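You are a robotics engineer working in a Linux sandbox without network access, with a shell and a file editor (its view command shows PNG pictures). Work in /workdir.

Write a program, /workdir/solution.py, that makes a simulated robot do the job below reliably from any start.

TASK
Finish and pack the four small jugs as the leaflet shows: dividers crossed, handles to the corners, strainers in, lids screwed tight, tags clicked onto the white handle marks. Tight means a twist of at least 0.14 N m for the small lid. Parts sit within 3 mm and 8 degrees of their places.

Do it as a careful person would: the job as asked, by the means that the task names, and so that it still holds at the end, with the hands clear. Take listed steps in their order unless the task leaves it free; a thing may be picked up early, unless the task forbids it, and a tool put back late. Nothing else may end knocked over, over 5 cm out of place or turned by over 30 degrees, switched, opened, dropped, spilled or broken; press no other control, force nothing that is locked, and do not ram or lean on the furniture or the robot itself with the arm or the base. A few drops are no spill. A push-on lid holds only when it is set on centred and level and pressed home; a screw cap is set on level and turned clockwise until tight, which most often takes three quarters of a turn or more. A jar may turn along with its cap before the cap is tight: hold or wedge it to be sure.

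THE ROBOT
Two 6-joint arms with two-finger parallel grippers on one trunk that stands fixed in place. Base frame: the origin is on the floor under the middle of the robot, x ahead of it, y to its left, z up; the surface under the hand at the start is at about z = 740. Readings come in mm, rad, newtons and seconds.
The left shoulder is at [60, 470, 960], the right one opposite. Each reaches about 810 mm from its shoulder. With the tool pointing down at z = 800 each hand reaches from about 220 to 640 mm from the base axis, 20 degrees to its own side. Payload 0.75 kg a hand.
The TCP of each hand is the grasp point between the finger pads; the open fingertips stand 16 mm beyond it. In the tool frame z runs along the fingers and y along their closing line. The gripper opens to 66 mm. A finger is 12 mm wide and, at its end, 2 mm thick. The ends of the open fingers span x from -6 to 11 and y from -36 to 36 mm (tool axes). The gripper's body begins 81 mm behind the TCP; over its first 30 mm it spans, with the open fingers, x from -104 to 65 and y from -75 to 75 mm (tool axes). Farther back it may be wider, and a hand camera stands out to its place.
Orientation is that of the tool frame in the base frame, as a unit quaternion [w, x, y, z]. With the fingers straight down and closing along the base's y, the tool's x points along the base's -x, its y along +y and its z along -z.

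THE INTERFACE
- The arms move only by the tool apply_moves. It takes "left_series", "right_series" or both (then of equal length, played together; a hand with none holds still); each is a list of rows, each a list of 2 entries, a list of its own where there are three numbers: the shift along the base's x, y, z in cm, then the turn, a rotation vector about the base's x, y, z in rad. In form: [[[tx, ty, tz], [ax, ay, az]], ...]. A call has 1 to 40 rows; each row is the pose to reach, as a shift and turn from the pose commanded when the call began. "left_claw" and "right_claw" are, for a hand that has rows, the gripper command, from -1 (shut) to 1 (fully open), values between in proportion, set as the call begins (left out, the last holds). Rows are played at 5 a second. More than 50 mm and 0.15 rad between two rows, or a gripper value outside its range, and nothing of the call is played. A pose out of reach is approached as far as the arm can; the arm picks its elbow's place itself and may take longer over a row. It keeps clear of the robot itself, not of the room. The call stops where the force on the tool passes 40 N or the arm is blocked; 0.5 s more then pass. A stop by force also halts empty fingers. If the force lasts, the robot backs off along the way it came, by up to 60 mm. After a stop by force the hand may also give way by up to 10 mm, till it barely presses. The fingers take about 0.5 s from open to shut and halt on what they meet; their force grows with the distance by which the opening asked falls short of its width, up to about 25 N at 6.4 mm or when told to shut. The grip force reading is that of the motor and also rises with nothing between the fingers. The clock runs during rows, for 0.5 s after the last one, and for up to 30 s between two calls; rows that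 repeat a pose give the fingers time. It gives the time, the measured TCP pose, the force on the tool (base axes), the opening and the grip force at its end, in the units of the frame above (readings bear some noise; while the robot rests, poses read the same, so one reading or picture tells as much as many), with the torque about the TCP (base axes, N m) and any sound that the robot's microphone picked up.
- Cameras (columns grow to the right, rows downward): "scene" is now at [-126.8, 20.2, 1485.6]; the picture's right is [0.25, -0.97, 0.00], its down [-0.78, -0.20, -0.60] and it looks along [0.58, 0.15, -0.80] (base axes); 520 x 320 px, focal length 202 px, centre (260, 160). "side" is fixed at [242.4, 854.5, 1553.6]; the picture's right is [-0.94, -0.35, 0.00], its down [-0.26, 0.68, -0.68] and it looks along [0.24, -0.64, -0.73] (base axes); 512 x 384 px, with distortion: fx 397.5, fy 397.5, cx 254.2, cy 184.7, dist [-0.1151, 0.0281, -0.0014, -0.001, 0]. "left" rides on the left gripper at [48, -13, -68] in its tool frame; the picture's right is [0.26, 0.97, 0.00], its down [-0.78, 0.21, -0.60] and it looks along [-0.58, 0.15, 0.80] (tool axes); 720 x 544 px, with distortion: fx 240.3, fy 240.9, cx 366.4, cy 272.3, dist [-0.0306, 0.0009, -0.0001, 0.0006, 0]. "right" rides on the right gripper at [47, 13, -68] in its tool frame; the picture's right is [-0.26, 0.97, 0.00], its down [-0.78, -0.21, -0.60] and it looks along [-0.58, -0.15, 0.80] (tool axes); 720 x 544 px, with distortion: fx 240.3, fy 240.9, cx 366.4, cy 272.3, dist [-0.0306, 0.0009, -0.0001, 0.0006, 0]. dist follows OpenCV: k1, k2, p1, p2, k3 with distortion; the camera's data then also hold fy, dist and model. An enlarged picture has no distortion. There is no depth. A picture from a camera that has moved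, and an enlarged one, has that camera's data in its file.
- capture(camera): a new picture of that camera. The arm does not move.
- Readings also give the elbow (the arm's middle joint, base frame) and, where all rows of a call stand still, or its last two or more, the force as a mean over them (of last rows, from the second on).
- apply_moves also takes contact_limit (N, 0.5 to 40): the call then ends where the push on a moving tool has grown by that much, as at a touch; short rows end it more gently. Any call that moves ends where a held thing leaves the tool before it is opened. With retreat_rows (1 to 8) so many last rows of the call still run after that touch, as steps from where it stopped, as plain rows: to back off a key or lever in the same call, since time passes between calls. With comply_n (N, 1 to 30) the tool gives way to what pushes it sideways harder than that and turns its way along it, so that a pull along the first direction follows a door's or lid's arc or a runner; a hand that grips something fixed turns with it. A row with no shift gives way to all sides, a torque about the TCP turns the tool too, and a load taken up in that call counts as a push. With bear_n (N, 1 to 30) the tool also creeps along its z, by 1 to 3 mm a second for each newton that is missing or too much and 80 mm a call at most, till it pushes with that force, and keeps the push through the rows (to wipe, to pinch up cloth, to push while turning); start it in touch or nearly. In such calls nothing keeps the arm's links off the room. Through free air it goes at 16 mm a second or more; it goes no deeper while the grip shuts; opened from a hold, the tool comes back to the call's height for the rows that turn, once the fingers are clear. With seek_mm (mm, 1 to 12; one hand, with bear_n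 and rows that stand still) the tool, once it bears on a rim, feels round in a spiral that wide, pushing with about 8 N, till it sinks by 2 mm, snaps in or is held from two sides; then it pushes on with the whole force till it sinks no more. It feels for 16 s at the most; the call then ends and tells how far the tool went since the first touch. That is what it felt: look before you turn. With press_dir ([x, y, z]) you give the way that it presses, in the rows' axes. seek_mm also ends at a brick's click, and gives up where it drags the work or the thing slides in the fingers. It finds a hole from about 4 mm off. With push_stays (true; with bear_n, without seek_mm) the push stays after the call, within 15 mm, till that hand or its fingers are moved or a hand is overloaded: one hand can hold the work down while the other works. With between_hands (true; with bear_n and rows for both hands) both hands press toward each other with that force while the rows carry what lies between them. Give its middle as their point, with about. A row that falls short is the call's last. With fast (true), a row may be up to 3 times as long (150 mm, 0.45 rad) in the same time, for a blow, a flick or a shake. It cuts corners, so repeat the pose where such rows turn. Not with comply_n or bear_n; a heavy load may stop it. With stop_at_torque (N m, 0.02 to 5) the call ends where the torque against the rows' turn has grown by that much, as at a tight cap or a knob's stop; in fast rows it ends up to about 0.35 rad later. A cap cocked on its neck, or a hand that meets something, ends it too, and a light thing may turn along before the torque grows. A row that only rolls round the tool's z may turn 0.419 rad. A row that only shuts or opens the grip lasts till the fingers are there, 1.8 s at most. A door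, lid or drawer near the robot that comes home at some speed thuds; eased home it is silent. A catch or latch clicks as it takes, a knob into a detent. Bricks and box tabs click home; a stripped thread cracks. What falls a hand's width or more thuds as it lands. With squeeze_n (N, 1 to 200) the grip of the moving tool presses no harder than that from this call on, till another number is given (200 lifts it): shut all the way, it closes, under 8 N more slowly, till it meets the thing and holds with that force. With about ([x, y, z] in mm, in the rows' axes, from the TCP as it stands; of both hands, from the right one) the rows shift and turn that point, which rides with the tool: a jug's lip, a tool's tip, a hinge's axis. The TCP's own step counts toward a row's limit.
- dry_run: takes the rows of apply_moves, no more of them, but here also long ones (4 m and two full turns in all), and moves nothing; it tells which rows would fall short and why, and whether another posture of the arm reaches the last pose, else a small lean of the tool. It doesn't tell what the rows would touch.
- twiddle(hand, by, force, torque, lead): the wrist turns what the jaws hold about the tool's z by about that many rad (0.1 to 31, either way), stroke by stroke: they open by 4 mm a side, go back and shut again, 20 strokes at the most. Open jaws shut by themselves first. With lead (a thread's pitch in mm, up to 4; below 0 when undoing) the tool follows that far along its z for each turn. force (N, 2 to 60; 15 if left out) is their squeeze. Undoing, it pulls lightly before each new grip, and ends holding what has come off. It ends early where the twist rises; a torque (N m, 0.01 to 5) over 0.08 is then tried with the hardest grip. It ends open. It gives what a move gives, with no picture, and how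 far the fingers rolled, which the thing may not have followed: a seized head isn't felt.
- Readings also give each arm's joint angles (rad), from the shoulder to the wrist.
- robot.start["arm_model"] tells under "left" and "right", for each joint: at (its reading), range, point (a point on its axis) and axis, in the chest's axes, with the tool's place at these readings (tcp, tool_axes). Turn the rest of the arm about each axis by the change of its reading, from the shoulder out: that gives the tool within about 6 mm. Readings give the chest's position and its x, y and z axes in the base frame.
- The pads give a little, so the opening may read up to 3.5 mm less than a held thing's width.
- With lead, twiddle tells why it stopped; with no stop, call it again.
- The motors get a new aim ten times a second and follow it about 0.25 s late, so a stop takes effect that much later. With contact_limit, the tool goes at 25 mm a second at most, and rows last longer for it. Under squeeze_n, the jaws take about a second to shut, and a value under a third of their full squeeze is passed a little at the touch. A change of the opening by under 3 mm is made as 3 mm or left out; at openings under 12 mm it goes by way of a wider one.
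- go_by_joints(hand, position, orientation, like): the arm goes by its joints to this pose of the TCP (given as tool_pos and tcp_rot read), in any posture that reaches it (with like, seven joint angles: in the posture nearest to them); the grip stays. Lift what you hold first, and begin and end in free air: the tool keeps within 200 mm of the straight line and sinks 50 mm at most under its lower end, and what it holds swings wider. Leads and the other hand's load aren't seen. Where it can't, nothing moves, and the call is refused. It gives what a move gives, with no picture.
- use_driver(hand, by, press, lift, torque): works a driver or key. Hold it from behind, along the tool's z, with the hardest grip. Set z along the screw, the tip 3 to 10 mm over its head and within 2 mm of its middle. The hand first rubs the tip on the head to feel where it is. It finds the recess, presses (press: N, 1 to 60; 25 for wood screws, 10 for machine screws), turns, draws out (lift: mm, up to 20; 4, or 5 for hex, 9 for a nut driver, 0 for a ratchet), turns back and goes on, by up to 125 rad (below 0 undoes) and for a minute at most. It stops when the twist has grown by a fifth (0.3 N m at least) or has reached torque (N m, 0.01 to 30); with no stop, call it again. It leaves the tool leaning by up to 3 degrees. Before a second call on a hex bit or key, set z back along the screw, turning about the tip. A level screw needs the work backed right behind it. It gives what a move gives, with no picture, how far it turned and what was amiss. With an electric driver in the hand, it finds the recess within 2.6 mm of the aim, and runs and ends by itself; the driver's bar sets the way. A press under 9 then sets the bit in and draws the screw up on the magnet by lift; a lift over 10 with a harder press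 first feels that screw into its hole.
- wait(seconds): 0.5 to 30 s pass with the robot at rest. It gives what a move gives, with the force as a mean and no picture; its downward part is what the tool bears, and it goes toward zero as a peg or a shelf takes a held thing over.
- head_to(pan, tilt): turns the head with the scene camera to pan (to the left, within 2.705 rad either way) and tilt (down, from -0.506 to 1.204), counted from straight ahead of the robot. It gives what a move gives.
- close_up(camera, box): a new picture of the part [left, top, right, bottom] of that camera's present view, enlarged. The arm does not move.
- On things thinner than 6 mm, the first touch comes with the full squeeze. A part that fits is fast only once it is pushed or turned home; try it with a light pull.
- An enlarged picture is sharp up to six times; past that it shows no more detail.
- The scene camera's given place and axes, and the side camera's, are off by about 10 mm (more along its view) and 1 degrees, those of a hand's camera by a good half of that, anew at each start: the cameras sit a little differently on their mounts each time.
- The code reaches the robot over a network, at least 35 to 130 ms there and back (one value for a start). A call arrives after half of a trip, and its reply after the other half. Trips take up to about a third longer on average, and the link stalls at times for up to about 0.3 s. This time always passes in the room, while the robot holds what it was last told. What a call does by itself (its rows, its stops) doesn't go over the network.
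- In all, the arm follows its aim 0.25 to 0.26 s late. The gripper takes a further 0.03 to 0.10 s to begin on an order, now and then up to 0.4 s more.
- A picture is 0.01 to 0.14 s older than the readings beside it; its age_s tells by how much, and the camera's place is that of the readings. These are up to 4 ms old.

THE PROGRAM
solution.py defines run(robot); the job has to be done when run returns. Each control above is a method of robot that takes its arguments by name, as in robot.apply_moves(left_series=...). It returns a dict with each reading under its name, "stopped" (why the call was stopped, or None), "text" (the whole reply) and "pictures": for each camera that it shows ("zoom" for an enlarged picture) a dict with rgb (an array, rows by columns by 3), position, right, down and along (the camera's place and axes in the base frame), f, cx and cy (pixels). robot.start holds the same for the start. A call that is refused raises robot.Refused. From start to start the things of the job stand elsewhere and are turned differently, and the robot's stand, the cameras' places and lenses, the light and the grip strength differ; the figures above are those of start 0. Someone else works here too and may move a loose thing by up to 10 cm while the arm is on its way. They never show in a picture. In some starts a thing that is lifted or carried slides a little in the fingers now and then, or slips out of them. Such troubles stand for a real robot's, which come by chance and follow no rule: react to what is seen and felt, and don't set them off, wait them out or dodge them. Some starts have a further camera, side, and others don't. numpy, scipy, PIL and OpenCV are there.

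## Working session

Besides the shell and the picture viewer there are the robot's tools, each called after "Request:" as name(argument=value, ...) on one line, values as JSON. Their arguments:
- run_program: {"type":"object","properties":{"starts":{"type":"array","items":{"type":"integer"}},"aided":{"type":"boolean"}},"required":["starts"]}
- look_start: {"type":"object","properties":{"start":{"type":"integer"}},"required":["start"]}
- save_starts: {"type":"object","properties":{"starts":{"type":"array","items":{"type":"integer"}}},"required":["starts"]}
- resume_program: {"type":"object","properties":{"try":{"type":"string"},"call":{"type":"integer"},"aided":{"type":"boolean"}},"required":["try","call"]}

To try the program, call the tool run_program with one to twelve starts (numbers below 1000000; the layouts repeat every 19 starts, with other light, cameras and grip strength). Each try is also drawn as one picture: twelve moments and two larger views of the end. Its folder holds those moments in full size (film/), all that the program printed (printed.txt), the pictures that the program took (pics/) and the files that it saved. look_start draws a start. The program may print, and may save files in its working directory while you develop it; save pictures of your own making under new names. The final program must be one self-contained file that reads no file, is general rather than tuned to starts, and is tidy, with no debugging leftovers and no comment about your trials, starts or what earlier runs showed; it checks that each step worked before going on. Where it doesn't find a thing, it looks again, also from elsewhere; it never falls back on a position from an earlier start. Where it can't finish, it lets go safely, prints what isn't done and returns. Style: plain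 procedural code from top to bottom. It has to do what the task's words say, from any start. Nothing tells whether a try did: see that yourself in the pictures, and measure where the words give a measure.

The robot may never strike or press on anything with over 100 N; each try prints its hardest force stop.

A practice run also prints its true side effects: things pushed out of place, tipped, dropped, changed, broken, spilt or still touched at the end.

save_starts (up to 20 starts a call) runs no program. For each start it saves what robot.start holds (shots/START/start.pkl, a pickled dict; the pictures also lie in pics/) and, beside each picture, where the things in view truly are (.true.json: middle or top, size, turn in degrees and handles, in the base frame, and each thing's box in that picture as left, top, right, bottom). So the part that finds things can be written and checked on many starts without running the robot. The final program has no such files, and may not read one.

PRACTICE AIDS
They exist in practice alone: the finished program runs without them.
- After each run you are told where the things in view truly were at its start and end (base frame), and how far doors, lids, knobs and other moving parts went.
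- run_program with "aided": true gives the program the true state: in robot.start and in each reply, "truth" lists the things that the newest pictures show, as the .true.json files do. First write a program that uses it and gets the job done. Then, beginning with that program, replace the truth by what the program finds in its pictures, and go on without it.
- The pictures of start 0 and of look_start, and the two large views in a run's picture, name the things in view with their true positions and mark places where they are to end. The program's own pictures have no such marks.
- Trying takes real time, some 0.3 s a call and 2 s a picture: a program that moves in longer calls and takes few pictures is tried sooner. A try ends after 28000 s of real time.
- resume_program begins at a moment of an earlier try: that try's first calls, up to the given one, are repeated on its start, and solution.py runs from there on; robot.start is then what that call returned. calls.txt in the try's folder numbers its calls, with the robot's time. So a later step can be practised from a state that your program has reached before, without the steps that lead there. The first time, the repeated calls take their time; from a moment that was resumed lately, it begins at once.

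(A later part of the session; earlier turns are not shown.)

```bash
cd /workdir; cat src/58_locate.py src/60_grasp.py src/65_relay.py
```

```text
# ---------------------------------------------------------------- keeping track of the things

ROUND = np.arange(0, 360, 10)
# For each kind: how many there are, the turns that are searched, and the least score of a find.
STOCK = {"carton": (1, np.arange(-45, 45, 1), 0.3), "divider": (1, np.arange(-180, 0, 1), 0.3),
         "cross divider": (1, np.arange(-180, 0, 1), 0.3), "jug": (4, ROUND, 0.28), "lid": (4, ROUND, 0.25),
         "strainer": (4, (0,), 0.4), "rail": (1, np.arange(-110, -70, 1), 0.3), "tag": (4, (-90,), 0.22)}
# The ways in which a thing may have slid in the fingers: along the tool's x and z, and swung about its y.
SLIDES = ((0, 0, 0), (0, 6, 0), (0, 12, 0), (0, -6, 0), (7, 0, 0), (-7, 0, 0), (0, 0, 8), (0, 0, -8), (0, 0, 16), (0, 0, -16),
          (0, 0, 24), (0, 0, -24))
WORKTOP = np.array([(260, -400), (780, 740)])
LOOKOUTS = {"left": ((310, 420, 1080, -10, 0, 0), (400, 560, 1060, 20, 5, 20), (560, 560, 1060, 0, 12, 0),
                     (480, 330, 1080, -30, 10, -30), (380, 120, 1020, -50, 15, -50)),
            "right": ((380, -280, 960, 10, 0, 0), (400, -60, 960, 50, 8, 50), (560, -240, 980, 20, 12, 20),
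                      (560, -110, 980, 40, 20, 40))}


def relocate(thing, pose):
    """Gives a thing a new pose; what rests on it goes along."""
    change = pose @ inverse(thing["pose"])
    for other in world["things"]:
        if rests_on(other, thing):
            other["pose"] = twist(untwist(change @ other["pose"]))


def vacant(kind, pose, but=None):
    """Whether the top of a kind at this pose is clear of the other things that are known."""
    top = carry(pose, (0, 0, TOPS[kind][0]))
    return all(np.linalg.norm(carry(thing["pose"], LOAD_DOTS[thing["kind"]]) - top, axis=1).min() > 20
               for thing in world["things"] if thing["kind"] != "rail" and not rests_on(thing, but))


def note(views, kind, pose):
    """Fits a standing thing to the views that show it best, and adds it to the known ones; a divider must fit well."""
    thing = {"kind": kind, "pose": pose, "on": None}
    best = sorted(views, key=lambda view: len(drawn(view, thing, pose)) / np.linalg.norm((view["pose"] - pose)[:3, 3]))
    nudge, _, found = fit(best[-5:], thing, (3, 3, 3, 0.1, 0.1, 3), 4)
    trace("note", kind, pose[:3, 3], float(found))  # DBG
    if found > 0.45 or "divider" not in kind:
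        thing["pose"] = standing(*nudged(pose, nudge)[:3, 3], yaw_of(nudged(pose, nudge)))
        world["things"].append(thing)


def take_stock(views):
    """Finds all things of the job; where some are missing, it looks again from elsewhere."""
    for attempt in range(3):
        for kind, (count, yaws, least) in STOCK.items():
            area = WORKTOP
            if kind == "tag":
                area = [rail["pose"][:2, 3] + ((-20, -140), (20, 140)) for rail in things("rail")]
                area = area[0] if area else None
            if len(things(kind)) < count and area is not None:
                found = candidates(views, kind, TABLE + TOPS[kind][1], *area, yaws)
                trace("found", kind, *["(%d %d %d: %.2f)" % (p[0, 3], p[1, 3], yaw_of(p), s) for p, s in found[:count + 2]])  # DBG
                for pose, score in found:
                    if score > least and len(things(kind)) < count and vacant(kind, pose):
                        note(views, kind, pose)
        missing = [kind for kind in STOCK if len(things(kind)) < STOCK[kind][0]]
        if not missing:
            return
        views = []
        for hand in HANDS:
            for place in LOOKOUTS[hand]:
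                lookout = within_reach(hand, pointing(place[:3], *place[3:]), 50 * attempt)
                follow(hand, arc(hand, tool(hand), lookout))
                views.append(look(hand))
            follow(hand, arc(hand, tool(hand), REST[hand]))
    raise Trouble("not found: " + ", ".join(missing))


def bounds(thing, pose, margin):
    dots = LOAD_DOTS[thing["kind"]]
    return carry(pose, list(itertools.product(*zip(dots.min(0) - margin, dots.max(0) + margin))))


def put(view, thing, pose):
    """Notes where a view shows a thing."""
    hand = holder(thing)
    if hand:
        thing["grasp"] = inverse(view["tools"][hand]) @ pose
    relocate(thing, pose)


def match(view, thing, reach, yaws):
    """Moves a thing to where a view shows it within reach (mm); gives the share of its outline found, or 0."""
    before, held = pose_in(view, thing), holder(thing)
    pose, best = before, 0.0
    level = {"tag": 1.6, "lid": 1.6, "strainer": 1.6, "rail": 0.05}.get(thing["kind"], 0.8)
    spread = (2, 2, 2, 3, 3, 3) if held else (3, 3, level, 0.15, 0.15, 3)
    searches = [(1.0, 0, (), 0), (0.92, reach, yaws, 0)]
    searches += [(0.6, reach, yaws, rise) for rise in (-4, 4) if thing["kind"] != "rail"]
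    searches += [(0.84, 2, ROUND, 0)] * (thing["kind"] in ("jug", "lid") and not held and thing["on"] is None)
    for enough, area, turns, rise in searches:
        if best > enough:
            continue
        put(view, thing, pose if turns is ROUND else shift(z=rise) @ before)
        if area:
            put(view, thing, nudged(thing["pose"], search([view], thing, area, turns, 1.5 if area > 4 else 1.0)[0]))
        nudge, _, found = fit([view], thing, spread, 2.5)
        if found > max(best + 0.03, 0.65 if thing["kind"] == "carton" else 0.45):
            pose, best = nudged(thing["pose"], nudge), found
    trace("match", thing["kind"], pose[:3, 3], float(yaw_of(pose)), float(tilt_of(pose)), "by", between(before, pose), "found", float(best), float(found))  # DBG
    put(view, thing, pose if held else standing(*pose[:3, 3], yaw_of(pose)))
    return best


def spot(hand, thing, reach=8.0):
    """Takes a close look at a standing thing; tells whether it is near where it was thought to be."""
    yaws = {"jug": range(-16, 17, 4), "lid": range(-12, 13, 6), "strainer": (0,), "tag": (0,)}
    view = look(hand, bounds(thing, thing["pose"], reach))
    return match(view, thing, reach, yaws.get(thing["kind"], (-1.5, -0.7, 0, 0.7, 1.5)))


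def find_again(hand, thing):
    """Searches for a thing that has been moved, first from here and then from other places."""
    kind, place = thing["kind"], thing["pose"][:3, 3].copy()
    z, yaws = TABLE + TOPS[kind][1], (yaw_of(thing["pose"]),) if kind == "tag" else STOCK[kind][1]
    for k in range(6):
        if k:
            heading = bearing(hand, place) + (0, 0, 40, -40, 0, 60)[k]
            over = (place[0], place[1], max(z + TOPS[kind][0] + 130 + 15 * k, 960))
            travel(hand, clear_above(hand, pointing(over, heading, 10, heading)))
            if k == 1 and spot(hand, thing):
                return
        view = look(hand)
        found = candidates([view], kind, z, place[:2] - 130 - 25 * k, place[:2] + 130 + 25 * k, yaws)
        trace("found", kind, *["(%d %d %d: %.2f)" % (p[0, 3], p[1, 3], yaw_of(p), s) for p, s in found[:5]])  # DBG
        before = thing["pose"]
        for pose in [pose for pose, score in found if score > 0.6 * STOCK[kind][2] and vacant(kind, pose, thing)][:2]:
            relocate(thing, pose)
            if spot(hand, thing) > 0.55:
                return
            relocate(thing, before)
    raise Trouble("a %s is not to be found" % kind)


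def in_place(hand, thing, within=3.0):
    """Looks for a thing; tells whether it was within so many mm of where it was thought to be."""
    before = thing["pose"]
    if not spot(hand, thing):
        if holder(thing):
            raise Trouble("the %s is not in the hand" % thing["kind"])
        if thing["on"] is None:
            find_again(hand, thing)
        elif in_place(hand, thing["on"]) and not spot(hand, thing, 16):
            raise Trouble("a %s is not where it was put" % thing["kind"])
    change = between(before, thing["pose"])
    return np.linalg.norm(change[:2]) < within and abs(change[5]) < 2.5 * within


def slid(grasp, x, z, swing):
    pads = shift(PAD, 0, TIP - 4)
    return shift(x, 0, z) @ pads @ turn("y", swing) @ inverse(pads) @ grasp


def check_hold(hand):
    """Measures how the held thing sits in the fingers; tells whether it shows there."""
    thing = world[hand]["held"]
    cameras = HANDS if thing["kind"] == "cross divider" and hand == "left" else (hand,)
    views = [look(camera, bounds(thing, tool(hand) @ thing["grasp"], 8 if camera == hand else 25)) for camera in cameras]
    before, best, most = thing["grasp"], pose_in(views[0], thing), 0.4
    for slide in SLIDES:
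        thing["grasp"] = slid(before, *slide)
        for _ in range(2):
            pose = pose_in(views[0], thing)
            nudge, _, found = fit(views, thing, (2, 2, 2, 3, 3, 3), 3.5)
            put(views[0], thing, nudged(pose, nudge))
        if found > most:
            best, most = thing["pose"], found + 0.08
        if most > 0.75:
            break
    put(views[0], thing, best)
    found = most - 0.08  # DBG
    trace("hold", thing["kind"], "pose", thing["pose"][:3, 3], float(yaw_of(thing["pose"])), "tilt", float(tilt_of(thing["pose"])), "found", float(found))  # DBG
    return most > 0.4


# ---------------------------------------------------------------- choosing grasps

# For each kind, its width between the fingers and the opening with which they come.
WIDTHS = {"carton": (4, 24), "divider": (3, 22), "cross divider": (3, 22), "jug": (59, 66), "lid": (59, 66),
          "strainer": (42.4, 56), "tag": (21, 34)}
HOVER = 55.0
GENTLE = 14.0                   # N; a harder grip squashes a tag's clip
GIVE = np.radians([0.3, 0.25, 0.3, 1.3, 0.3, 0])        # of each joint, for a load of 1 N m


def pinch(point, yaw, lean, depth, x):
    """The tool's pose that has a point between the pads, so far behind the tips and at the tool's x."""
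    return pointing(point, yaw, lean, yaw) @ shift(-x, 0, depth - TIP)


def grasps(kind):
    """The tool's poses for holding a kind, in its frame, each with a cost."""
    leans = (0, 8, -8, 16, -16, 24, 32)
    if "divider" in kind:
        flap = 1 if kind == "divider" else -1
        spots = [((x * end, 0, CARD_HEIGHT - 8), 0, x / 30) for x in (28, 50, 75, 98) for end in (1, -1)]
        spots += [((end * (CARD_LENGTH - CARD_HALF), end * flap * 17, CARD_HEIGHT - 8), 90, 4) for end in (1, -1)]
        depth = 12
    elif kind == "carton":
        middle, leans, depth = (INNER + OUTER) / 2, (0, 12, -12), 12
        spots = [((-middle, y, WALL_TOP - 8), 90, 0) for y in range(-90, 91, 30)]
        spots += [((x, middle, WALL_TOP - 8), 0, 0) for x in range(-90, 91, 30)]
    elif kind == "jug":
        spots, depth = [((0, 0, RIM - 18), yaw, abs(yaw) / 20) for yaw in (0, 15, -15, 30, -30)], 12
    elif kind == "lid":
        spots, depth = [((0, 0, CAP_LOW + 7.5), yaw, abs(yaw) / 40) for yaw in (0, 25, -25, 50, -50)], 3.5
    elif kind == "strainer":
        spots, depth = [((0, 0, STRAINER_TOP - 1), yaw, 0) for yaw in range(0, 180, 30)], 5
    else:
        spots, depth = [((0, 0, -6), 0, 0)], 4
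    return [(pinch(point, yaw + flip, lean, depth, 0 if kind == "lid" and not lean else PAD), cost + abs(lean) / 10)
            for point, yaw, cost in spots for flip in (0, 180) for lean in leans]


def reach_cost(hand, pose, rise):
    """How awkward a pose is for the arm, also when raised; infinite where it is out of reach."""
    spare = min(leeway(hand, pose), leeway(hand, shift(z=rise) @ pose))
    return np.inf if spare < 0 else max(0, 16 - spare) / 6


def room_cost(hand, pose, opening, tree):
    free = min(clearance(tree, hand_dots(hand, shift(z=z) @ pose, opening)) for z in (0, 25))
    return np.inf if free < 3.5 else max(0, 14 - free) / 3


def best_grasp(hand, thing, start, goals, rise, extra=lambda grasp: 0):
    """The cheapest way for a hand to take a thing from a pose to one of the goals: cost, grasp and goal.

    rise: from how high above it the goal is approached; extra: a grasp's further cost.
    The cost is infinite where there is no way.
    """
    width, opening = WIDTHS[thing["kind"]]
    tree = obstacles(hand, thing, *[lid for lid in things("lid") if lid["on"] is thing])
    options, best = [], (np.inf, None, None)
    for grasp, cost in grasps(thing["kind"]):
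        cost += reach_cost(hand, start @ grasp, 35) + extra(grasp)
        if cost < np.inf:
            ends = sorted((reach_cost(hand, goal @ grasp, rise), k) for k, goal in enumerate(goals))
            options.append((cost, grasp, ends))
    for cost, grasp, ends in sorted(options, key=lambda option: option[0] + option[2][0][0]):
        if cost + ends[0][0] >= best[0]:
            break
        cost += room_cost(hand, start @ grasp, opening, tree)
        for end, k in ends:
            if cost + end < best[0]:
                total = cost + end + room_cost(hand, goals[k] @ grasp, min(opening, width + 8), tree)
                best = min(best, (total, grasp, goals[k]), key=lambda option: option[0])
    return best


# ---------------------------------------------------------------- picking up and setting down

def bear(hand, pose, push, point=(0, 0, 0)):
    """Aims the tool at a pose, and strains its soft joints so that a point of it pushes with about that force (N)."""
    joints = joints_for(hand, pose)
    strain = GIVE * (jacobian(hand, joints, carry(pose, point))[:3].T @ push) / 1000
    world[hand]["way"] = np.zeros(6)
    aim = command(hand, joints + strain, np.zeros(6))
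    return drive(hand, line(world[hand]["aim"], aim, 8) + [aim])


def held_up(hand):
    """Whether the tool stays where it is under a light push downward."""
    start, joints = tool(hand)[2, 3], joints_now(hand)
    for _ in range(3):
        if force(hand)[2] > 8:
            break
        play(hand, [shift(z=-3) @ world[hand]["aim"]] * 2)
        if start - tool(hand)[2, 3] > 1.5:
            learn(hand, joints_now(hand) - joints)
            return False
    return True


def lower(hand, pose, point=(0, 0, 0), step=10.0, beyond=0.0):
    """Goes down to a pose, or so many mm beyond, in corrected steps; gives the height that is left.

    Where it is held up, the arm eases off and stays.
    """
    arm = world[hand]
    for _ in range(30):
        height, bands = tool(hand)[2, 3] - pose[2, 3], (arm["bias"].copy(), arm["way"].copy())
        if height + beyond < 1.5:
            break
        down = min(step, height + beyond, max(4.0, height - 1) if beyond else step)
        down = height + beyond if height + beyond - down < 3 else down
        servo(hand, shift(z=height - down) @ pose, point, max(2.0, 0.4 * down))
        lagging = height - (tool(hand)[2, 3] - pose[2, 3]) < 0.3 * down and down > 3
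        if force(hand)[2] > 15 or (lagging and held_up(hand)):
            height = tool(hand)[2, 3] - pose[2, 3]
            arm["bias"], arm["way"] = bands
            drive(hand, [command(hand, joints_now(hand), arm["way"])])
            return height
        if down < 3:
            break
    return tool(hand)[2, 3] - pose[2, 3]


def fits_grip(hand, thing):
    """Whether the fingers' opening is that of a hold on the thing."""
    return gap(hand) > 0.7 and abs(gap(hand) - WIDTHS[thing["kind"]][0] + 1.5) < 3.5


def shut_on(hand, thing, grasp):
    """Shuts the fingers; tells whether they hold the thing."""
    grip(hand, 0, squeeze_n=GENTLE if thing["kind"] == "tag" else 200)
    if not fits_grip(hand, thing):
        return False
    if holder(thing):
        world[holder(thing)]["held"] = None
    world[hand]["held"] = thing
    held = inverse(tool(hand)) @ thing["pose"]
    thing["grasp"] = shift(y=-carry(held @ grasp, (PAD, 0, TIP))[1]) @ held
    return True


def close_on(hand, thing, grasp):
    """Brings the fingers round a thing and shuts them; False if it was elsewhere or is not held."""
    opening = WIDTHS[thing["kind"]][1]
    sunk = TOPS[thing["kind"]][0] - carry(grasp, (PAD, 0, TIP))[2]
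    travel(hand, above(hand, thing["pose"] @ grasp, sunk + HOVER), opening)
    if not in_place(hand, thing, 9):
        return False
    go(hand, above(hand, thing["pose"] @ grasp, sunk + 20), 15)
    if not in_place(hand, thing, 4):
        return False
    for _ in range(3):
        servo(hand, shift(z=sunk + 10) @ thing["pose"] @ grasp)
        settle(hand, shift(z=sunk + 7) @ thing["pose"] @ grasp, 1.3)
        left = lower(hand, thing["pose"] @ grasp)
        trace("AT", thing["kind"], between(thing["pose"] @ grasp, tool(hand)))  # DBG
        if left > -(3 if thing["kind"] in ("lid", "tag") else 6):
            break
        go(hand, above(hand, thing["pose"] @ grasp, sunk + 25), 8)
    if left < 4 and shut_on(hand, thing, grasp):
        return True
    grip(hand, opening)
    go(hand, above(hand, tool(hand), sunk + HOVER), 15)
    return False


def let_go(hand, opening, rise):
    """Opens the fingers and draws them straight up."""
    thing, world[hand]["held"] = world[hand]["held"], None
    if thing:
        relocate(thing, standing(*thing["pose"][:3, 3], yaw_of(thing["pose"])))
    if grip(hand, opening) < opening - 3:
        go(hand, shift(z=6) @ tool(hand))
        grip(hand, opening)
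    go(hand, above(hand, tool(hand), rise), 8)


def holding(hand, pose):
    """The tool's pose that has the held thing at a pose."""
    return pose @ inverse(world[hand]["held"]["grasp"])


def pick(hand, thing, plan):
    """Takes a thing up with the grasp that the plan gives, and gives the plan's goal."""
    for _ in range(6):
        cost, grasp, goal = plan()
        if cost == np.inf:
            break
        trace("PICK", hand, thing["kind"], float(cost), grasp[:3, 3], "lean", float(tilt_of(grasp)), "yaw", float(yaw_of(grasp)))  # DBG
        if close_on(hand, thing, grasp):
            thing["from"] = thing["pose"] if thing["pose"][2, 3] < TABLE + TOPS[thing["kind"]][1] + 12 else thing["from"]
            return goal
    raise Trouble("the %s hand could not take a %s" % (hand, thing["kind"]))


# ---------------------------------------------------------------- bringing small parts to the left hand

HANDY = 6.0                     # the highest cost of a grasp that the left hand takes without help
TAG_RISE = 68.0                 # from so high above its place, a tag's disc passes over the rail or a handle


def stages(thing):
    """Free places that both arms reach."""
    if thing["kind"] == "tag":
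        rail = things("rail")[0]["pose"]
        poses = [rail @ standing(x, 0, CLIP, yaw) for x in range(-88, -31, 14) for yaw in (0, 180)]
    else:
        poses = [standing(x, y, thing["pose"][2, 3], 0) for x in range(305, 420, 20) for y in range(-60, 41, 20)]
    others = cKDTree(np.concatenate([carry(other["pose"], DOTS[other["kind"]]) for other in world["things"]
                                     if other is not thing and other["kind"] != "rail"]))
    free = [pose for pose in poses if others.query(carry(pose, LOAD_DOTS[thing["kind"]]))[0].min() > 14]
    return sorted(free, key=lambda pose: pose[0, 3] + 2 * abs(pose[1, 3] + 25))[:12]


def hover(hand, pose_of, support=None):
    """Carries the held thing to a pose that hangs on its hold and on its support, and looks at both there."""
    for _ in range(4):
        travel(hand, within_reach(hand, holding(hand, pose_of())))
        if not check_hold(hand):
            raise Trouble("the %s is not in the hand" % world[hand]["held"]["kind"])
        if support is None or in_place(hand, support):
            return


def set_down(hand, pose):
    """Sets the held thing down at a pose: a tag on the rail, anything else on the table."""
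    thing = world[hand]["held"]
    if thing["kind"] == "tag":
        rail = things("rail")[0]
        local = inverse(rail["pose"]) @ pose
        local[2, 3], rail["pose"][2, 3] = CLIP, thing["from"][2, 3] - CLIP
        hang(hand, thing, rail, local)
        pose = rail["pose"] @ local
    else:
        hover(hand, lambda: shift(z=35) @ pose)
        foot = thing["grasp"][:3, 3]
        settle(hand, holding(hand, shift(z=28) @ pose), 3.0, foot)
        lower(hand, holding(hand, pose), foot)
    relocate(thing, shift(z=pose[2, 3] - thing["pose"][2, 3]) @ thing["pose"])
    let_go(hand, WIDTHS[thing["kind"]][1], 50)


def relay_plan(thing, stage):
    yaws, rise = ((0,), TAG_RISE + 20) if thing["kind"] == "tag" else (range(0, 360, 45), 35)
    return best_grasp("right", thing, thing["pose"], [stage @ turn("z", yaw) for yaw in yaws], rise)


def lift(hand):
    """Lifts the held thing off the table, or a tag off the rail."""
    go(hand, above(hand, tool(hand), TAG_RISE if world[hand]["held"]["kind"] == "tag" else 30), 10)


def bring_near(thing, stage):
    """The right hand sets a thing down where the left one can take it."""
    stage = pick("right", thing, lambda: relay_plan(thing, stage))
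    lift("right")
    set_down("right", stage)
    in_place("right", thing)
    rest("right")


def fetch(kind, goals, rise, extra=lambda grasp: 0):
    """The left hand takes the handiest loose thing of a kind for one of the goals; gives the thing and that goal."""
    def plan(thing, start):
        return best_grasp("left", thing, start, goals(), rise, extra)

    thing = world["left"]["held"]
    if thing:
        return thing, min(goals(), key=lambda goal: reach_cost("left", holding("left", goal), rise))
    loose = sorted((one for one in things(kind) if one["on"] is None), key=lambda one: -one["pose"][1, 3])
    cost, thing = min(((plan(one, one["pose"])[0], one) for one in loose), key=lambda option: option[0])
    trace("PLAN", kind, thing["pose"][:3, 3], float(cost))  # DBG
    if cost > HANDY:
        relays = [(plan(one, stage)[0] + 0.3 * k, one, stage) for k, one in enumerate(loose) for stage in stages(one)]
        for relayed, one, stage in sorted(relays, key=lambda option: option[0]):
            if relayed + 2 >= cost:
                break
            rest("left")
            if relay_plan(one, stage)[0] < np.inf:
                thing = one
                bring_near(thing, stage)
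                break
    goal = pick("left", thing, lambda: plan(thing, thing["pose"]))
    lift("left")
    return thing, goal
```

```bash
cd /workdir; cat src/68_carton.py src/70_dividers.py src/72_jugs.py src/74_strainers.py
```

```text
# ---------------------------------------------------------------- the carton

# The cells in the order of filling, farthest from the left arm first, as places in the carton.
CELLS = [standing(CELL * x, CELL * y, FLOOR, np.degrees(np.arctan2(-y, -x))) for x, y in ((1, -1), (1, 1), (-1, -1), (-1, 1))]
FARTHEST = 562.0                # from the left shoulder to a jug whose lid the upright tool reaches


def the_carton():
    return things("carton")[0]


def overreach(pose):
    """By how much a cell of the carton at this pose is too far away."""
    return max(np.linalg.norm((pose @ cell)[:2, 3] - world["left"]["shoulder"][:2]) for cell in CELLS) - FARTHEST


def pulls(carton):
    """Short, free shifts of the carton toward the left arm, the best first."""
    others = cKDTree(np.concatenate([carry(thing["pose"], DOTS[thing["kind"]]) for thing in world["things"]
                                     if not rests_on(thing, carton)]))
    walls = carry(carton["pose"], LOAD_DOTS["carton"])

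    def free(way):
        return others.query(walls + way, distance_upper_bound=20)[0].min()

    options, least = [], min(6, free(0) - 1)
    for heading in radial(range(70, 220, 10)):
        for length in range(8, 170, 5):
            over, spare = overreach(shift(*length * heading) @ carton["pose"]), free(length * heading)
            if spare < least:
                break
            if over < overreach(carton["pose"]) - 3:
                cost = length + 5 * max(0, over + 10) + 100 * (over > 0) + 60 * (length > 45) + 8 * max(0, 15 - spare)
                options.append((cost, length * heading))
    return [way for _, way in sorted(options, key=lambda option: option[0])]


def draw_carton_near():
    """Slides the carton toward the left arm by its wall, if a cell is out of that arm's reach."""
    carton = the_carton()

    def plan():
        for way in pulls(carton)[:12:3]:
            def off_centre(grasp):
                return abs(np.cross(unit(way), (carton["pose"] @ grasp)[:3, 3] - carton["pose"][:3, 3])[2]) / 15

            best = best_grasp("left", carton, carton["pose"], [shift(*way) @ carton["pose"]], 50, off_centre)
            if best[0] < np.inf:
                return best
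        return np.inf, None, None

    for _ in range(2):
        if world["left"]["held"] or overreach(carton["pose"]) < -5 or plan()[0] == np.inf:
            return
        goal, height = pick("left", carton, plan), carton["pose"][2, 3]
        go("left", holding("left", goal), 6)
        relocate(carton, shift(z=height - carton["pose"][2, 3]) @ carton["pose"])
        let_go("left", 20, 90)
        in_place("left", carton)
        trace("PULLED", between(goal, carton["pose"]), float(overreach(carton["pose"])))  # DBG


def place_of(thing):
    """Where a jug or a divider is to stand."""
    return the_carton()["pose"] @ thing["cell"]


def plan_in_carton(thing):
    return best_grasp("left", thing, thing["pose"], [place_of(thing)], WALL_TOP + 8 if thing["on"] is None else 12)


def release_in_carton(thing):
    relocate(thing, shift(z=place_of(thing)[2, 3] - thing["pose"][2, 3]) @ thing["pose"])
    thing["on"] = the_carton()
    let_go("left", WIDTHS[thing["kind"]][1], 85)


def stand(thing):
    """Lets the held jug or divider down on its place from just above it."""
    foot = thing["grasp"][:3, 3]
    servo("left", holding("left", place_of(thing) @ shift(1, 0, 10)), foot)
    settle("left", holding("left", place_of(thing) @ shift(z=5)), 0.8, foot, 10, 3.5)
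    trace("LEFT", between(place_of(thing), thing["pose"]))  # DBG
    release_in_carton(thing)


def off_place(thing):
    """Looks from above at a jug or a divider in the carton; gives how far it is off, 8 degrees counting as 3 mm."""
    away = (tool("left") - thing["pose"])[:3, 3]
    if np.hypot(*away[:2]) > 70 or away[2] < TOPS[thing["kind"]][0] + 45:
        cost, grasp, _ = plan_in_carton(thing)
        if cost == np.inf:
            raise Trouble("a %s in the carton is out of reach" % thing["kind"])
        travel("left", above("left", thing["pose"] @ grasp, 85), WIDTHS[thing["kind"]][1])
    in_place("left", the_carton())
    in_place("left", thing)
    off = inverse(place_of(thing)) @ thing["pose"]
    trace("OFF", thing["kind"], off[:3, 3], float(yaw_of(off)))  # DBG
    return max(np.hypot(*off[:2, 3]), np.hypot(*(off @ shift(-20))[:2, 3] + (20, 0)), off[2, 3] - 3, abs(yaw_of(off)) * 3 / 8)


def centre(thing, within):
    """Measures how a jug or a divider stands in the carton, and sets it right where it is off."""
    for attempt in range(5):
        if not holder(thing):
            if off_place(thing) < within + (2.8 - within) * attempt / 4:
                return
            pick("left", thing, lambda: plan_in_carton(thing))
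            go("left", above("left", tool("left"), 12), 4)
        check_hold("left")
        stand(thing)
    raise Trouble("a %s does not stay on its place" % thing["kind"])


# ---------------------------------------------------------------- dividers

MEETINGS = [standing(340, 30, 885, yaw) for yaw in (90, -90)]
FACING = pointing((250, 120, 1045), -30)        # from here the left camera sees the face of a divider that is held out


def divider_cells(divider):
    first = -90 if divider["kind"] == "divider" else 0
    return [standing(0, 0, FLOOR, first + flip) for flip in (0, 180)]


def measure_swing(divider):
    """The left camera looks at a divider that the right hand holds by its face near one end, where it may swing down."""
    def fitting(swing):
        divider["grasp"] = slid(grasp, 0, 0, swing)
        return search([view], divider, 10, step=2.0)[1] - 0.1 * (swing != 0)

    travel("left", FACING)
    view, grasp = look("left"), divider["grasp"]
    put(view, divider, view["tools"]["right"] @ slid(grasp, 0, 0, max(range(-60, 61, 2), key=fitting)))
    trace("SWING", float(tilt_of(divider["pose"])))  # DBG


def fetch_divider(divider):
    """The right hand takes a divider by one end and passes it to the left one, which holds it near its middle."""
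    def by_near_end(grasp):
        pads = carry(grasp, (PAD, 0, 4))
        return 0 if abs(pads[0]) > 90 and carry(divider["pose"], pads)[1] < divider["pose"][1, 3] else np.inf

    def left_plan():
        places = [the_carton()["pose"] @ cell for cell in divider_cells(divider)]
        return best_grasp("left", divider, divider["pose"], places, 110)

    if not holder(divider):
        pick("right", divider, lambda: best_grasp("right", divider, divider["pose"], MEETINGS, 0, by_near_end))
        lift("right")
    meeting = min(MEETINGS, key=lambda pose: holding("right", pose)[1, 3])
    if abs(divider["grasp"][1, 1]) > 0.7:
        travel("right", within_reach("right", holding("right", meeting)))
        measure_swing(divider)
    hover("right", lambda: meeting)
    place = pick("left", divider, left_plan)
    divider["cell"] = min(divider_cells(divider), key=lambda cell: np.abs(the_carton()["pose"] @ cell - place).sum())
    let_go("right", 24, 45)
    rest("right")


def watch_carton():
    """The right hand's camera looks at the carton from the side, where it sees the face of the cross divider."""
    x, y = the_carton()["pose"][:2, 3]
    travel("right", clear_above("right", pointing((x - 40, y - 290, 960), 80, 25, 80)), 66)


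def insert_divider(divider):
    """One lower corner goes in first and pushes its wall a little toward the left arm; then the other one follows."""
    rim = WALL_TOP - FLOOR
    end = np.sign(carry(inverse(place_of(divider)), world["left"]["shoulder"])[0])
    corner = shift(end * CARD_LENGTH)

    def posed(along, height, tilt):
        return place_of(divider) @ shift(end * along, 0, height) @ corner @ turn("y", end * tilt) @ inverse(corner)

    def past_wall():
        return (inverse(posed(0, rim - 10, 5)) @ divider["pose"] @ corner)[0, 3] - end * (INNER - 1)

    def slide_down():
        for _ in range(3):
            left = lower("left", holding("left", posed(0, 0, 0)), foot, 14, 6)
            check_hold("left")
            height = (divider["pose"] - place_of(divider))[2, 3]
            trace("LEFT", float(left), between(place_of(divider), divider["pose"]))  # DBG
            if max(left, height) < 8 and tilt_of(divider["pose"]) < 4:
                return True
            settle("left", holding("left", posed(0, height + 3, 0)), 1.5, foot, 3)
        return False

    for _ in range(3):
        hover("left", lambda: posed(-8, rim + 25, 5), the_carton())
        foot = divider["grasp"][:3, 3]
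        settle("left", holding("left", posed(-8, rim + 10, 5)), 1.2, foot)
        if lower("left", holding("left", posed(-8, rim - 10, 5)), foot) < 5:
            settle("left", holding("left", posed(7, rim - 10, 5)), 1.5, foot, 3)
            trace("PAST", float(past_wall()))  # DBG
            relocate(the_carton(), shift(*past_wall() * place_of(divider)[:3, 0]) @ the_carton()["pose"])
            if not spot("left", the_carton(), 14):
                raise Trouble("the carton is not to be seen")
            trace("PAST", float(past_wall()))  # DBG
            divider["grasp"] = divider["grasp"] @ shift(-past_wall())
            settle("left", holding("left", posed(1, rim - 10, 5)), 1.0, foot, 3)
            servo("left", holding("left", posed(1, rim - 12, 2.5)), foot)
            servo("left", holding("left", posed(1, rim - 14, 0)), foot)
            look("left")  # DBG
            if slide_down():
                release_in_carton(divider)
                return
        go("left", above("left", tool("left"), rim + 25 - (divider["pose"] - place_of(divider))[2, 3]), 10)
    raise Trouble("a divider does not go down into the carton")


def put_divider(divider):
    if divider["on"] is None:
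        if holder(divider) != "left":
            fetch_divider(divider)
        if divider["kind"] == "cross divider":
            watch_carton()
        insert_divider(divider)
    rest("right")
    centre(divider, 2.4)


# ---------------------------------------------------------------- jugs

def jug_in(cell):
    return next((jug for jug in things("jug") if jug["on"] and jug["cell"] is cell), None)


def insert_jug(cell):
    """Takes the handiest loose jug and lets it down into a cell, with its handle to the corner."""
    rim, jug = WALL_TOP - FLOOR, world["left"]["held"]
    if jug is None:
        loose = [jug for jug in things("jug") if jug["on"] is None]
        for jug in loose:
            jug["cell"] = cell
        jug = min(loose, key=lambda jug: plan_in_carton(jug)[0])
        pick("left", jug, lambda: plan_in_carton(jug))
        lift("left")
        check_hold("left")
    hover("left", lambda: place_of(jug) @ shift(3.5, 0, rim + 22), the_carton())
    foot = jug["grasp"][:3, 3]
    settle("left", holding("left", place_of(jug) @ shift(3.5, 0, rim + 8)), 2.0, foot)
    if lower("left", holding("left", place_of(jug) @ shift(3.5, 0, 20)), foot, 16) > 12:
        raise Trouble("a jug does not go down into its cell")
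    check_hold("left")
    spot("left", the_carton())
    stand(jug)


def put_jug(cell):
    if jug_in(cell) is None:
        insert_jug(cell)
    centre(jug_in(cell), 2.0)


# ---------------------------------------------------------------- strainers

def part_of(jug, kind):
    return next((part for part in things(kind) if part["on"] is jug), None)


def insert_strainer(jug):
    """The strainer's body is led into the neck; its flange is let go just over the rim."""
    strainer, goal = fetch("strainer", lambda: [jug["pose"] @ standing(0, 0, SEAT + 33, yaw) for yaw in range(0, 360, 30)], 35)
    yaw = yaw_of(inverse(jug["pose"]) @ goal)

    def posed(z):
        return jug["pose"] @ standing(0, 0, z, yaw)

    for _ in range(3):
        hover("left", lambda: posed(RIM + 14), jug)
        foot = strainer["grasp"][:3, 3]
        release = RIM + 4 - carry(inverse(strainer["grasp"]), finger_section(0))[:, 2].min()
        settle("left", holding("left", posed(NECK + 10)), 1.0, foot, level=7)
        left = lower("left", holding("left", posed(release)), foot)
        trace("LEFT", float(left), between(posed(release), strainer["pose"]))  # DBG
        if left < 12:
            let_go("left", 52, 45)
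            strainer["pose"], strainer["on"] = posed(SEAT), jug
            return
        go("left", above("left", tool("left"), 25), 8)
    raise Trouble("a strainer does not go into its jug")


def put_strainer(cell):
    jug = jug_in(cell)
    if part_of(jug, "strainer") is None:
        insert_strainer(jug)
    strainer = part_of(jug, "strainer")
    in_place("left", jug)
    seat = strainer["pose"]
    seen = spot("left", strainer)
    trace("RESULT", between(seat, strainer["pose"]), float(seen))  # DBG
    off, strainer["pose"] = between(seat, strainer["pose"]), seat
    if not seen or np.linalg.norm(off[:3]) > 4:
        raise Trouble("a strainer does not sit in its jug")
```

```bash
cd /workdir; cat src/76_lids.py src/78_tags.py src/90_job.py
```

```text
# ---------------------------------------------------------------- lids

THREAD_START, THREAD_TURN = 163.0, 360.0    # the lid's height as its thread takes, and the turn from there
THREAD_END = 159.5
SNUG, TIGHT = 0.17, 0.34                    # N m as read; the wrist's friction adds up to 0.05


def wrist(hand):
    return np.degrees(read_joints(hand)[5])


def roll(degrees, step, aside=(0, 0), **options):
    """Turns the left tool clockwise about its own axis; gives the angle by which it went."""
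    aim, count, before = shift(*aside) @ world["left"]["aim"], int(np.ceil(degrees / step)), wrist("left")
    play("left", [aim @ turn("z", degrees * k / count) for k in range(1, count + 1)], **options)
    return wrist("left") - before


def twist_felt():
    return world["reply"]["left_moment"][2]


def set_lid_on(jug):
    """Sets a lid level into a jug's mouth, turned so that its lever will end over the handle."""
    def posed(z):
        return jug["pose"] @ standing(0, 0, z, THREAD_TURN)

    def upright_and_wound_back(grasp):
        wound = np.degrees(joints_for("left", posed(THREAD_START) @ grasp)[5])
        return np.inf if tilt_of(grasp) > 1 else max(0, wound) / 60

    lid, _ = fetch("lid", lambda: [posed(THREAD_START + 8)], 12, upright_and_wound_back)
    for _ in range(4):
        hover("left", lambda: posed(RIM + 18), jug)
        foot = lid["grasp"][:3, 3]
        settle("left", holding("left", posed(RIM + 7)), 0.8, foot)
        left = lower("left", holding("left", posed(THREAD_START)), foot, 6, 5)
        trace("LEFT", float(left), between(posed(THREAD_START), lid["pose"]))  # DBG
        if left < 4:
            lid.update(on=jug, turned=0.0, askew=0.0)
            return
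        go("left", above("left", tool("left"), 12), 5)
    raise Trouble("a lid does not go into its jug")


def release_lid(lid):
    """Lets go of a lid that sits in its jug; the jug may have gone along with it."""
    jug, held = lid["on"], lid["pose"]
    along = max(0, lid["turned"] - THREAD_TURN)
    relocate(jug, standing(*held[:2, 3], jug["pose"][2, 3], yaw_of(jug["pose"]) - along))
    lid["turned"] -= along
    lid["pose"] = standing(*carry(jug["pose"], (0, 0, THREAD_START - lid["turned"] / 120)), yaw_of(held))
    let_go("left", 66, 58)


def regrip(lid):
    """Takes a lid that sits in its jug anew, upright and with the wrist wound back."""
    def plan():
        upright = [grasp for grasp, _ in grasps("lid") if tilt_of(grasp) < 1]
        return 0, min(upright, key=lambda grasp: wrapped(np.degrees(joints_for("left", lid["pose"] @ grasp)[5]) - 15)), None

    if holder(lid):
        release_lid(lid)
    pick("left", lid, plan)


def tighten(lid):
    """Screws a lid down till it stops.

    The hand presses on it and keeps to the jug's place; at the end the jug's handle is wedged in the carton's corner.
    """
    axis, lead = place_of(lid["on"])[:2, 3], np.zeros(2)

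    def steer():
        before = lead.copy()
        lead[:] = np.clip(lead + 0.5 * (axis - tool("left")[:2, 3]), -7, 7)
        return lead - before

    def press(newtons):
        steer()
        bear("left", pointing((*(axis + lead), tool("left")[2, 3]), yaw_of(tool("left")) + 180), -newtons * UP)

    fresh = holder(lid) and np.hypot(*lid["grasp"][:2, 3]) < 2 and tilt_of(lid["grasp"]) < 2
    firm, stop_at, snug_at = False, -np.inf, np.inf
    for _ in range(90):
        ahead = THREAD_TURN - lid["turned"]
        if not fresh or wrist("left") > 160 or (ahead < 200 and wrist("left") + ahead > 140 and not firm):
            regrip(lid)
            fresh, firm, lead[:] = True, False, 0
        if ahead > 30 and twist_felt() < SNUG:
            press(7)
            lid["turned"] += roll(min(60, ahead - 25, 166 - wrist("left")), 8, stop_at_torque=0.2)
            firm = False
        else:
            if not firm:
                press(10)
            lid["turned"] += roll(4, 2) if twist_felt() < SNUG else roll(2, 2, steer())
            firm = True
        trace("TURN", float(lid["turned"]), "twist", float(twist_felt()), "Fz", float(force("left")[2]), lid["pose"][:2, 3] - axis, lead)  # DBG
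        snug_at = min(snug_at, lid["turned"]) if twist_felt() > SNUG else np.inf
        if twist_felt() > TIGHT or (lid["turned"] > snug_at + 20 and twist_felt() > SNUG + 0.04):
            if lid["turned"] > THREAD_TURN - 8 or lid["turned"] < stop_at + 10:
                return
            stop_at, fresh = lid["turned"], False
    raise Trouble("a lid does not get tight")


def put_lid(cell):
    jug = jug_in(cell)
    if part_of(jug, "lid") is None:
        draw_carton_near()
        set_lid_on(jug)
    lid = part_of(jug, "lid")
    if not lid.get("tight"):
        tighten(lid)
        release_lid(lid)
        in_place("left", lid)
        seen = lid["pose"]
        jug["pose"] = standing(*seen[:2, 3], jug["pose"][2, 3], yaw_of(jug["pose"]))
        in_place("left", jug)
        trace("RESULT", between(jug["pose"], seen), "jug", between(place_of(jug), jug["pose"]))  # DBG
        short = wrapped(yaw_of(seen) - yaw_of(jug["pose"]) - lid["askew"])
        if short > 5:
            lid["turned"] = THREAD_TURN - short
            raise Trouble("a lid is not screwed home")
        yaw = lid["askew"] + np.clip(short - np.clip(short, -1.5, 1.5), -3, 3)
        lid.update(pose=jug["pose"] @ standing(0, 0, THREAD_END, yaw), tight=True)
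    centre(jug, 2.2)


# ---------------------------------------------------------------- tags

TAG_PLACE = shift(MARK[0], 0, MARK[2] + CLIP)
TOUCHING = 0.6                  # this high over its place, a tag rests on the handle before it snaps
ASTRIDE = 6.5                   # below this height over its place, both legs of a tag's clip are beside the bar
BETWEEN_LEGS = 15.0             # held up above this height, it stands on its long leg, below it on its short one


def push_down(hand, pose, newtons):
    """Pushes the held tag down in short, corrected steps till it snaps or that force is felt; gives the height left."""
    arm, tag = world[hand], world[hand]["held"]
    top, bands = tag["grasp"][:3, 3], (arm["bias"].copy(), arm["way"].copy())
    for _ in range(16):
        height = (tag["pose"] - pose)[2, 3]
        servo(hand, holding(hand, shift(z=height - (4.0 if force(hand)[2] < 8 else 2.8)) @ pose), top, 1.5)
        trace("PUSH", force(hand), (inverse(pose) @ tag["pose"])[:3, 3], world["snapped"])  # DBG
        true_push(tag)  # DBG
        if world["snapped"] or force(hand)[2] > newtons or (tag["pose"] - pose)[2, 3] < -4:
            break
    arm["bias"], arm["way"] = bands
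    bear(hand, tool(hand), -2 * UP, top)
    return (tag["pose"] - pose)[2, 3]


def click_home(hand, pose):
    """Grips the tag that hangs on a handle hard, and pushes till it snaps; where it doesn't, the grip is eased again.

    The height at which it has touched tells how far it truly is from the camera.
    """
    tag = world[hand]["held"]
    ray = (tool(hand) @ world[hand]["mount"] - tag["pose"])[:3, 3]
    nearer = np.clip(TOUCHING - (tag["pose"] - pose)[2, 3], -3, 3) * ray / ray[2]
    tag["grasp"] = inverse(tool(hand)) @ shift(*nearer) @ tag["pose"]
    trace("NEARER", nearer)  # DBG
    grip(hand, 0, squeeze_n=200)
    pose = pose @ turn("y", _TILT)  # DBG
    settle(hand, holding(hand, shift(z=TOUCHING + 1) @ pose), 1.2, tag["grasp"][:3, 3], 4)
    push_down(hand, pose, 22)
    if not world["snapped"]:
        grip(hand, 0, squeeze_n=GENTLE)


def hang(hand, tag, support, local):
    """Hangs the held tag astride the rail, or clicks it onto a jug's handle; its disc goes down beside that first."""
    on_jug, offsets = support["kind"] == "jug", itertools.cycle((0.5, 2, -1.5))
    world["snapped"], along, aside = False, next(offsets), -0.4

    def posed(height, away):
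        return support["pose"] @ local @ shift((along - max(0, away)) * on_jug, -away, height)

    hover(hand, lambda: posed(TAG_RISE, 9), support)
    for _ in range(6):
        if lower(hand, holding(hand, posed(29, 6)), step=18) > 6:
            break
        if not (check_hold(hand) and spot(hand, support)):
            raise Trouble("the tag or the %s is not to be seen" % support["kind"])
        legs = carry(tag["grasp"], (0, 0, -14))
        servo(hand, holding(hand, posed(23, 1)), legs)
        settle(hand, holding(hand, posed(18, aside)), 0.9, legs, 4)
        look(hand, bounds(tag, tag["pose"], 10))  # DBG
        left = push_down(hand, posed(0, aside), 8)
        if left < ASTRIDE and on_jug and not world["snapped"]:
            click_home(hand, posed(0, 0))
        if world["snapped"] or (left < ASTRIDE and not on_jug):
            return
        if left < ASTRIDE:
            along = next(offsets)
        else:
            aside += 1.7 if left > BETWEEN_LEGS else -1.7
        look(hand, bounds(tag, tag["pose"], 10))  # DBG
        go(hand, holding(hand, tag["pose"] @ shift(-3 * on_jug, 0, max(2, 20 - left))), 8)
        go(hand, holding(hand, posed(31, 4)), 8)
    raise Trouble("a tag does not go on the %s" % support["kind"])


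def put_tag(count):
    """Clicks the handiest loose tag onto one of the jugs that have none, unless so many have one."""
    bare = [jug for jug in things("jug") if part_of(jug, "tag") is None]
    if len(CELLS) - len(bare) >= count:
        return
    bare = [jug for jug in bare if not _FAR or abs(yaw_of(jug["pose"])) > 90]  # DBG
    draw_carton_near()
    tag, goal = fetch("tag", lambda: [jug["pose"] @ TAG_PLACE @ shift(z=12) for jug in bare], TAG_RISE - 12,
                      lambda grasp: 1.5 * (tilt_of(grasp) > 20))
    jug = min(bare, key=lambda jug: np.linalg.norm((jug["pose"] @ TAG_PLACE - goal)[:3, 3]))
    hang("left", tag, jug, TAG_PLACE)
    tag["on"] = jug
    trace("HOME", (inverse(jug["pose"] @ TAG_PLACE) @ tag["pose"])[:3, 3])  # DBG
    let_go("left", WIDTHS["tag"][1], 50)
    tag["pose"] = jug["pose"] @ TAG_PLACE
    in_place("left", jug)
    trace("RESULT", "jug", between(place_of(jug), jug["pose"]), "TRUE", true_tag(tag))  # DBG


# ---------------------------------------------------------------- the job

def find_lost(hand, thing):
    """Looks for a thing that has slipped out of a hand: on a place of the job, if one is below it, or else on the table."""
    kind, place, yaw = thing["kind"], thing["pose"][:2, 3], yaw_of(thing["pose"])
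    if kind in ("lid", "strainer"):
        seats = [(jug, jug["pose"] @ shift(z=THREAD_START if kind == "lid" else SEAT))
                 for jug in things("jug") if jug["on"] and part_of(jug, kind) is None]
    else:
        seats = [(the_carton(), place_of(thing))] if "cell" in thing else []
    for support, seat in seats:
        if np.linalg.norm(seat[:2, 3] - place) < 35:
            relocate(thing, standing(*seat[:3, 3], yaw))
            if spot(hand, thing, 14) > 0.55:
                thing["on"] = support
                if kind == "lid":
                    thing.update(turned=0.0, askew=yaw_of(thing["pose"]) - yaw_of(seat))
                return
    relocate(thing, standing(*place, TABLE + TOPS[kind][1], yaw))
    in_place(hand, thing)


def lift_clear(hand):
    """Sees what a hand still holds, lets go of what is on its place already, and lifts the hand clear."""
    world["reply"] = world["robot"].wait(seconds=0.5)
    thing = world[hand]["held"]
    if thing and not fits_grip(hand, thing):
        world[hand]["held"] = None
        if thing["on"] is None:
            world["lost"].append((hand, thing))
    elif thing and thing["kind"] == "lid" and thing["on"]:
        release_lid(thing)
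    elif thing and (thing["kind"] == "carton" or thing["on"]):
        let_go(hand, WIDTHS[thing["kind"]][1], 60)
    if world[hand]["held"] is None and gap(hand) < 20:
        grip(hand, 24)
    go(hand, clear_above(hand, tool(hand)), 10)


def recover():
    """Puts the arms in order after a trouble, and looks for what they have lost."""
    for hand in HANDS:
        lift_clear(hand)
    while world["lost"]:
        find_lost(*world["lost"][0])
        world["lost"].pop(0)
    thing = world["right"]["held"]
    if thing and "divider" not in thing["kind"]:
        set_down("right", thing["from"])
    if world["right"]["held"] is None:
        rest("right")


def attempt(step, *arguments):
    """Does a step; after a trouble it puts the arms in order and tries again, three times in all."""
    for tries in range(3):
        try:
            if tries:
                recover()
            return step(*arguments)
        except Trouble as trouble:
            print("Trouble:", trouble)
            trace("TROUBLE", trouble)  # DBG
    raise Trouble("three tries have failed")


def put_back(hand):
    if world[hand]["held"]:
        set_down(hand, world[hand]["held"]["from"])


def put_below(hand):
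    thing = world[hand]["held"]
    if thing:
        lower(hand, shift(z=TABLE + TOPS[thing["kind"]][1] - thing["pose"][2, 3]) @ tool(hand))
        let_go(hand, WIDTHS[thing["kind"]][1], 60)


def leave():
    """Sets down what the hands hold, where it came from or else on what is below, and takes them away from the work."""
    for hand, step in itertools.product(HANDS, (lift_clear, put_back, put_below, rest)):
        try:
            step(hand)
        except (Trouble, world["robot"].Refused) as trouble:
            print("Trouble:", trouble)


def steps():
    """The steps of the job in their order: what each one is called, its function and its arguments."""
    def each(name, step, arguments=CELLS):
        return [("%s %d" % (name, k + 1), step, argument) for k, argument in enumerate(arguments)]

    return ([("finding the parts", lambda: take_stock(calibrate())),
             ("carton within reach", draw_carton_near),
             ("divider", lambda: put_divider(things("divider")[0])),
             ("cross divider", lambda: put_divider(things("cross divider")[0])),
             ("carton within reach", draw_carton_near)]
            + each("jug", put_jug) + each("strainer", put_strainer) + each("lid", put_lid)
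            + each("tag", put_tag, (1, 2, 3, 4)) + each("last look at jug", lambda cell: centre(jug_in(cell), 1.6)))


def run(robot):
    set_up(robot)
    to_do = steps()
    try:
        while to_do:
            attempt(*to_do[0][1:])
            to_do.pop(0)
    except (Trouble, robot.Refused) as trouble:
        print("Stopped: %s. Not done: %s." % (trouble, ", ".join(step[0] for step in to_do)))
    leave()
```

```bash
cd /workdir; ls runs | tail -12; ls runs/070_start68 | head -20; cat tw.sh off.sh; ./tw.sh runs/070_* 2>&1 | cut -c1-220 | head -50
```

```text
069_start61
069_start62
069_start63
069_start64
070_start65
070_start66
070_start67
070_start68
070_start69
070_start70
070_start71
070_start72
calls.txt
cp_s01.pkl
cp_s02.pkl
cp_s03.pkl
cp_s04.pkl
cp_s05.pkl
cp_s06.pkl
cp_s07.pkl
cp_s08.pkl
cp_s09.pkl
cp_s10.pkl
cp_s11.pkl
cp_s12.pkl
cp_s13.pkl
cp_s14.pkl
cp_s15.pkl
cp_s16.pkl
cp_s17.pkl
cp_s18.pkl
cp_s19.pkl
#!/bin/bash
for r in "$@"; do echo "== $r"; awk '/ TURN /{ if($3>345) printf "%d:%d ", $3,$5*100; next} / RESULT .* jug \[/ && !/TRUE/{s=$0; sub(/.*RESULT/,"",s); gsub(/[\[\]]/," ",s); split(s,a," "); printf " => short %.1f jug %.1f %.1f %.1f\n",a[6],a[8],a[9],a[13]}' runs/$r/log.txt; done | cut -c1-250
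#!/bin/bash
for r in "$@"; do echo "== $r"; awk '/ STEP /{st=$3; if(n) printf "\n"; n=0} / OFF /{s=$0; sub(/.*\[/,"",s); sub(/\]/,"",s); split(s,a," "); if(!n) printf "%d:",st; n++; printf " (%.1f %.1f %.1f°)",a[1],a[2],a[4]} END{printf "\n"}' runs/$r/log.txt | tr '\n' '|'; echo; done
awk: fatal: cannot open file `runs/runs/070_start65/log.txt' for reading: No such file or directory
awk: fatal: cannot open file `runs/runs/070_start66/log.txt' for reading: No such file or directory
awk: fatal: cannot open file `runs/runs/070_start67/log.txt' for reading: No such file or directory
awk: fatal: cannot open file `runs/runs/070_start68/log.txt' for reading: No such file or directory
awk: fatal: cannot open file `runs/runs/070_start69/log.txt' for reading: No such file or directory
awk: fatal: cannot open file `runs/runs/070_start70/log.txt' for reading: No such file or directory
awk: fatal: cannot open file `runs/runs/070_start71/log.txt' for reading: No such file or directory
awk: fatal: cannot open file `runs/runs/070_start72/log.txt' for reading: No such file or directory
== runs/070_start65
== runs/070_start66
== runs/070_start67
== runs/070_start68
== runs/070_start69
== runs/070_start70
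== runs/070_start71
== runs/070_start72
```

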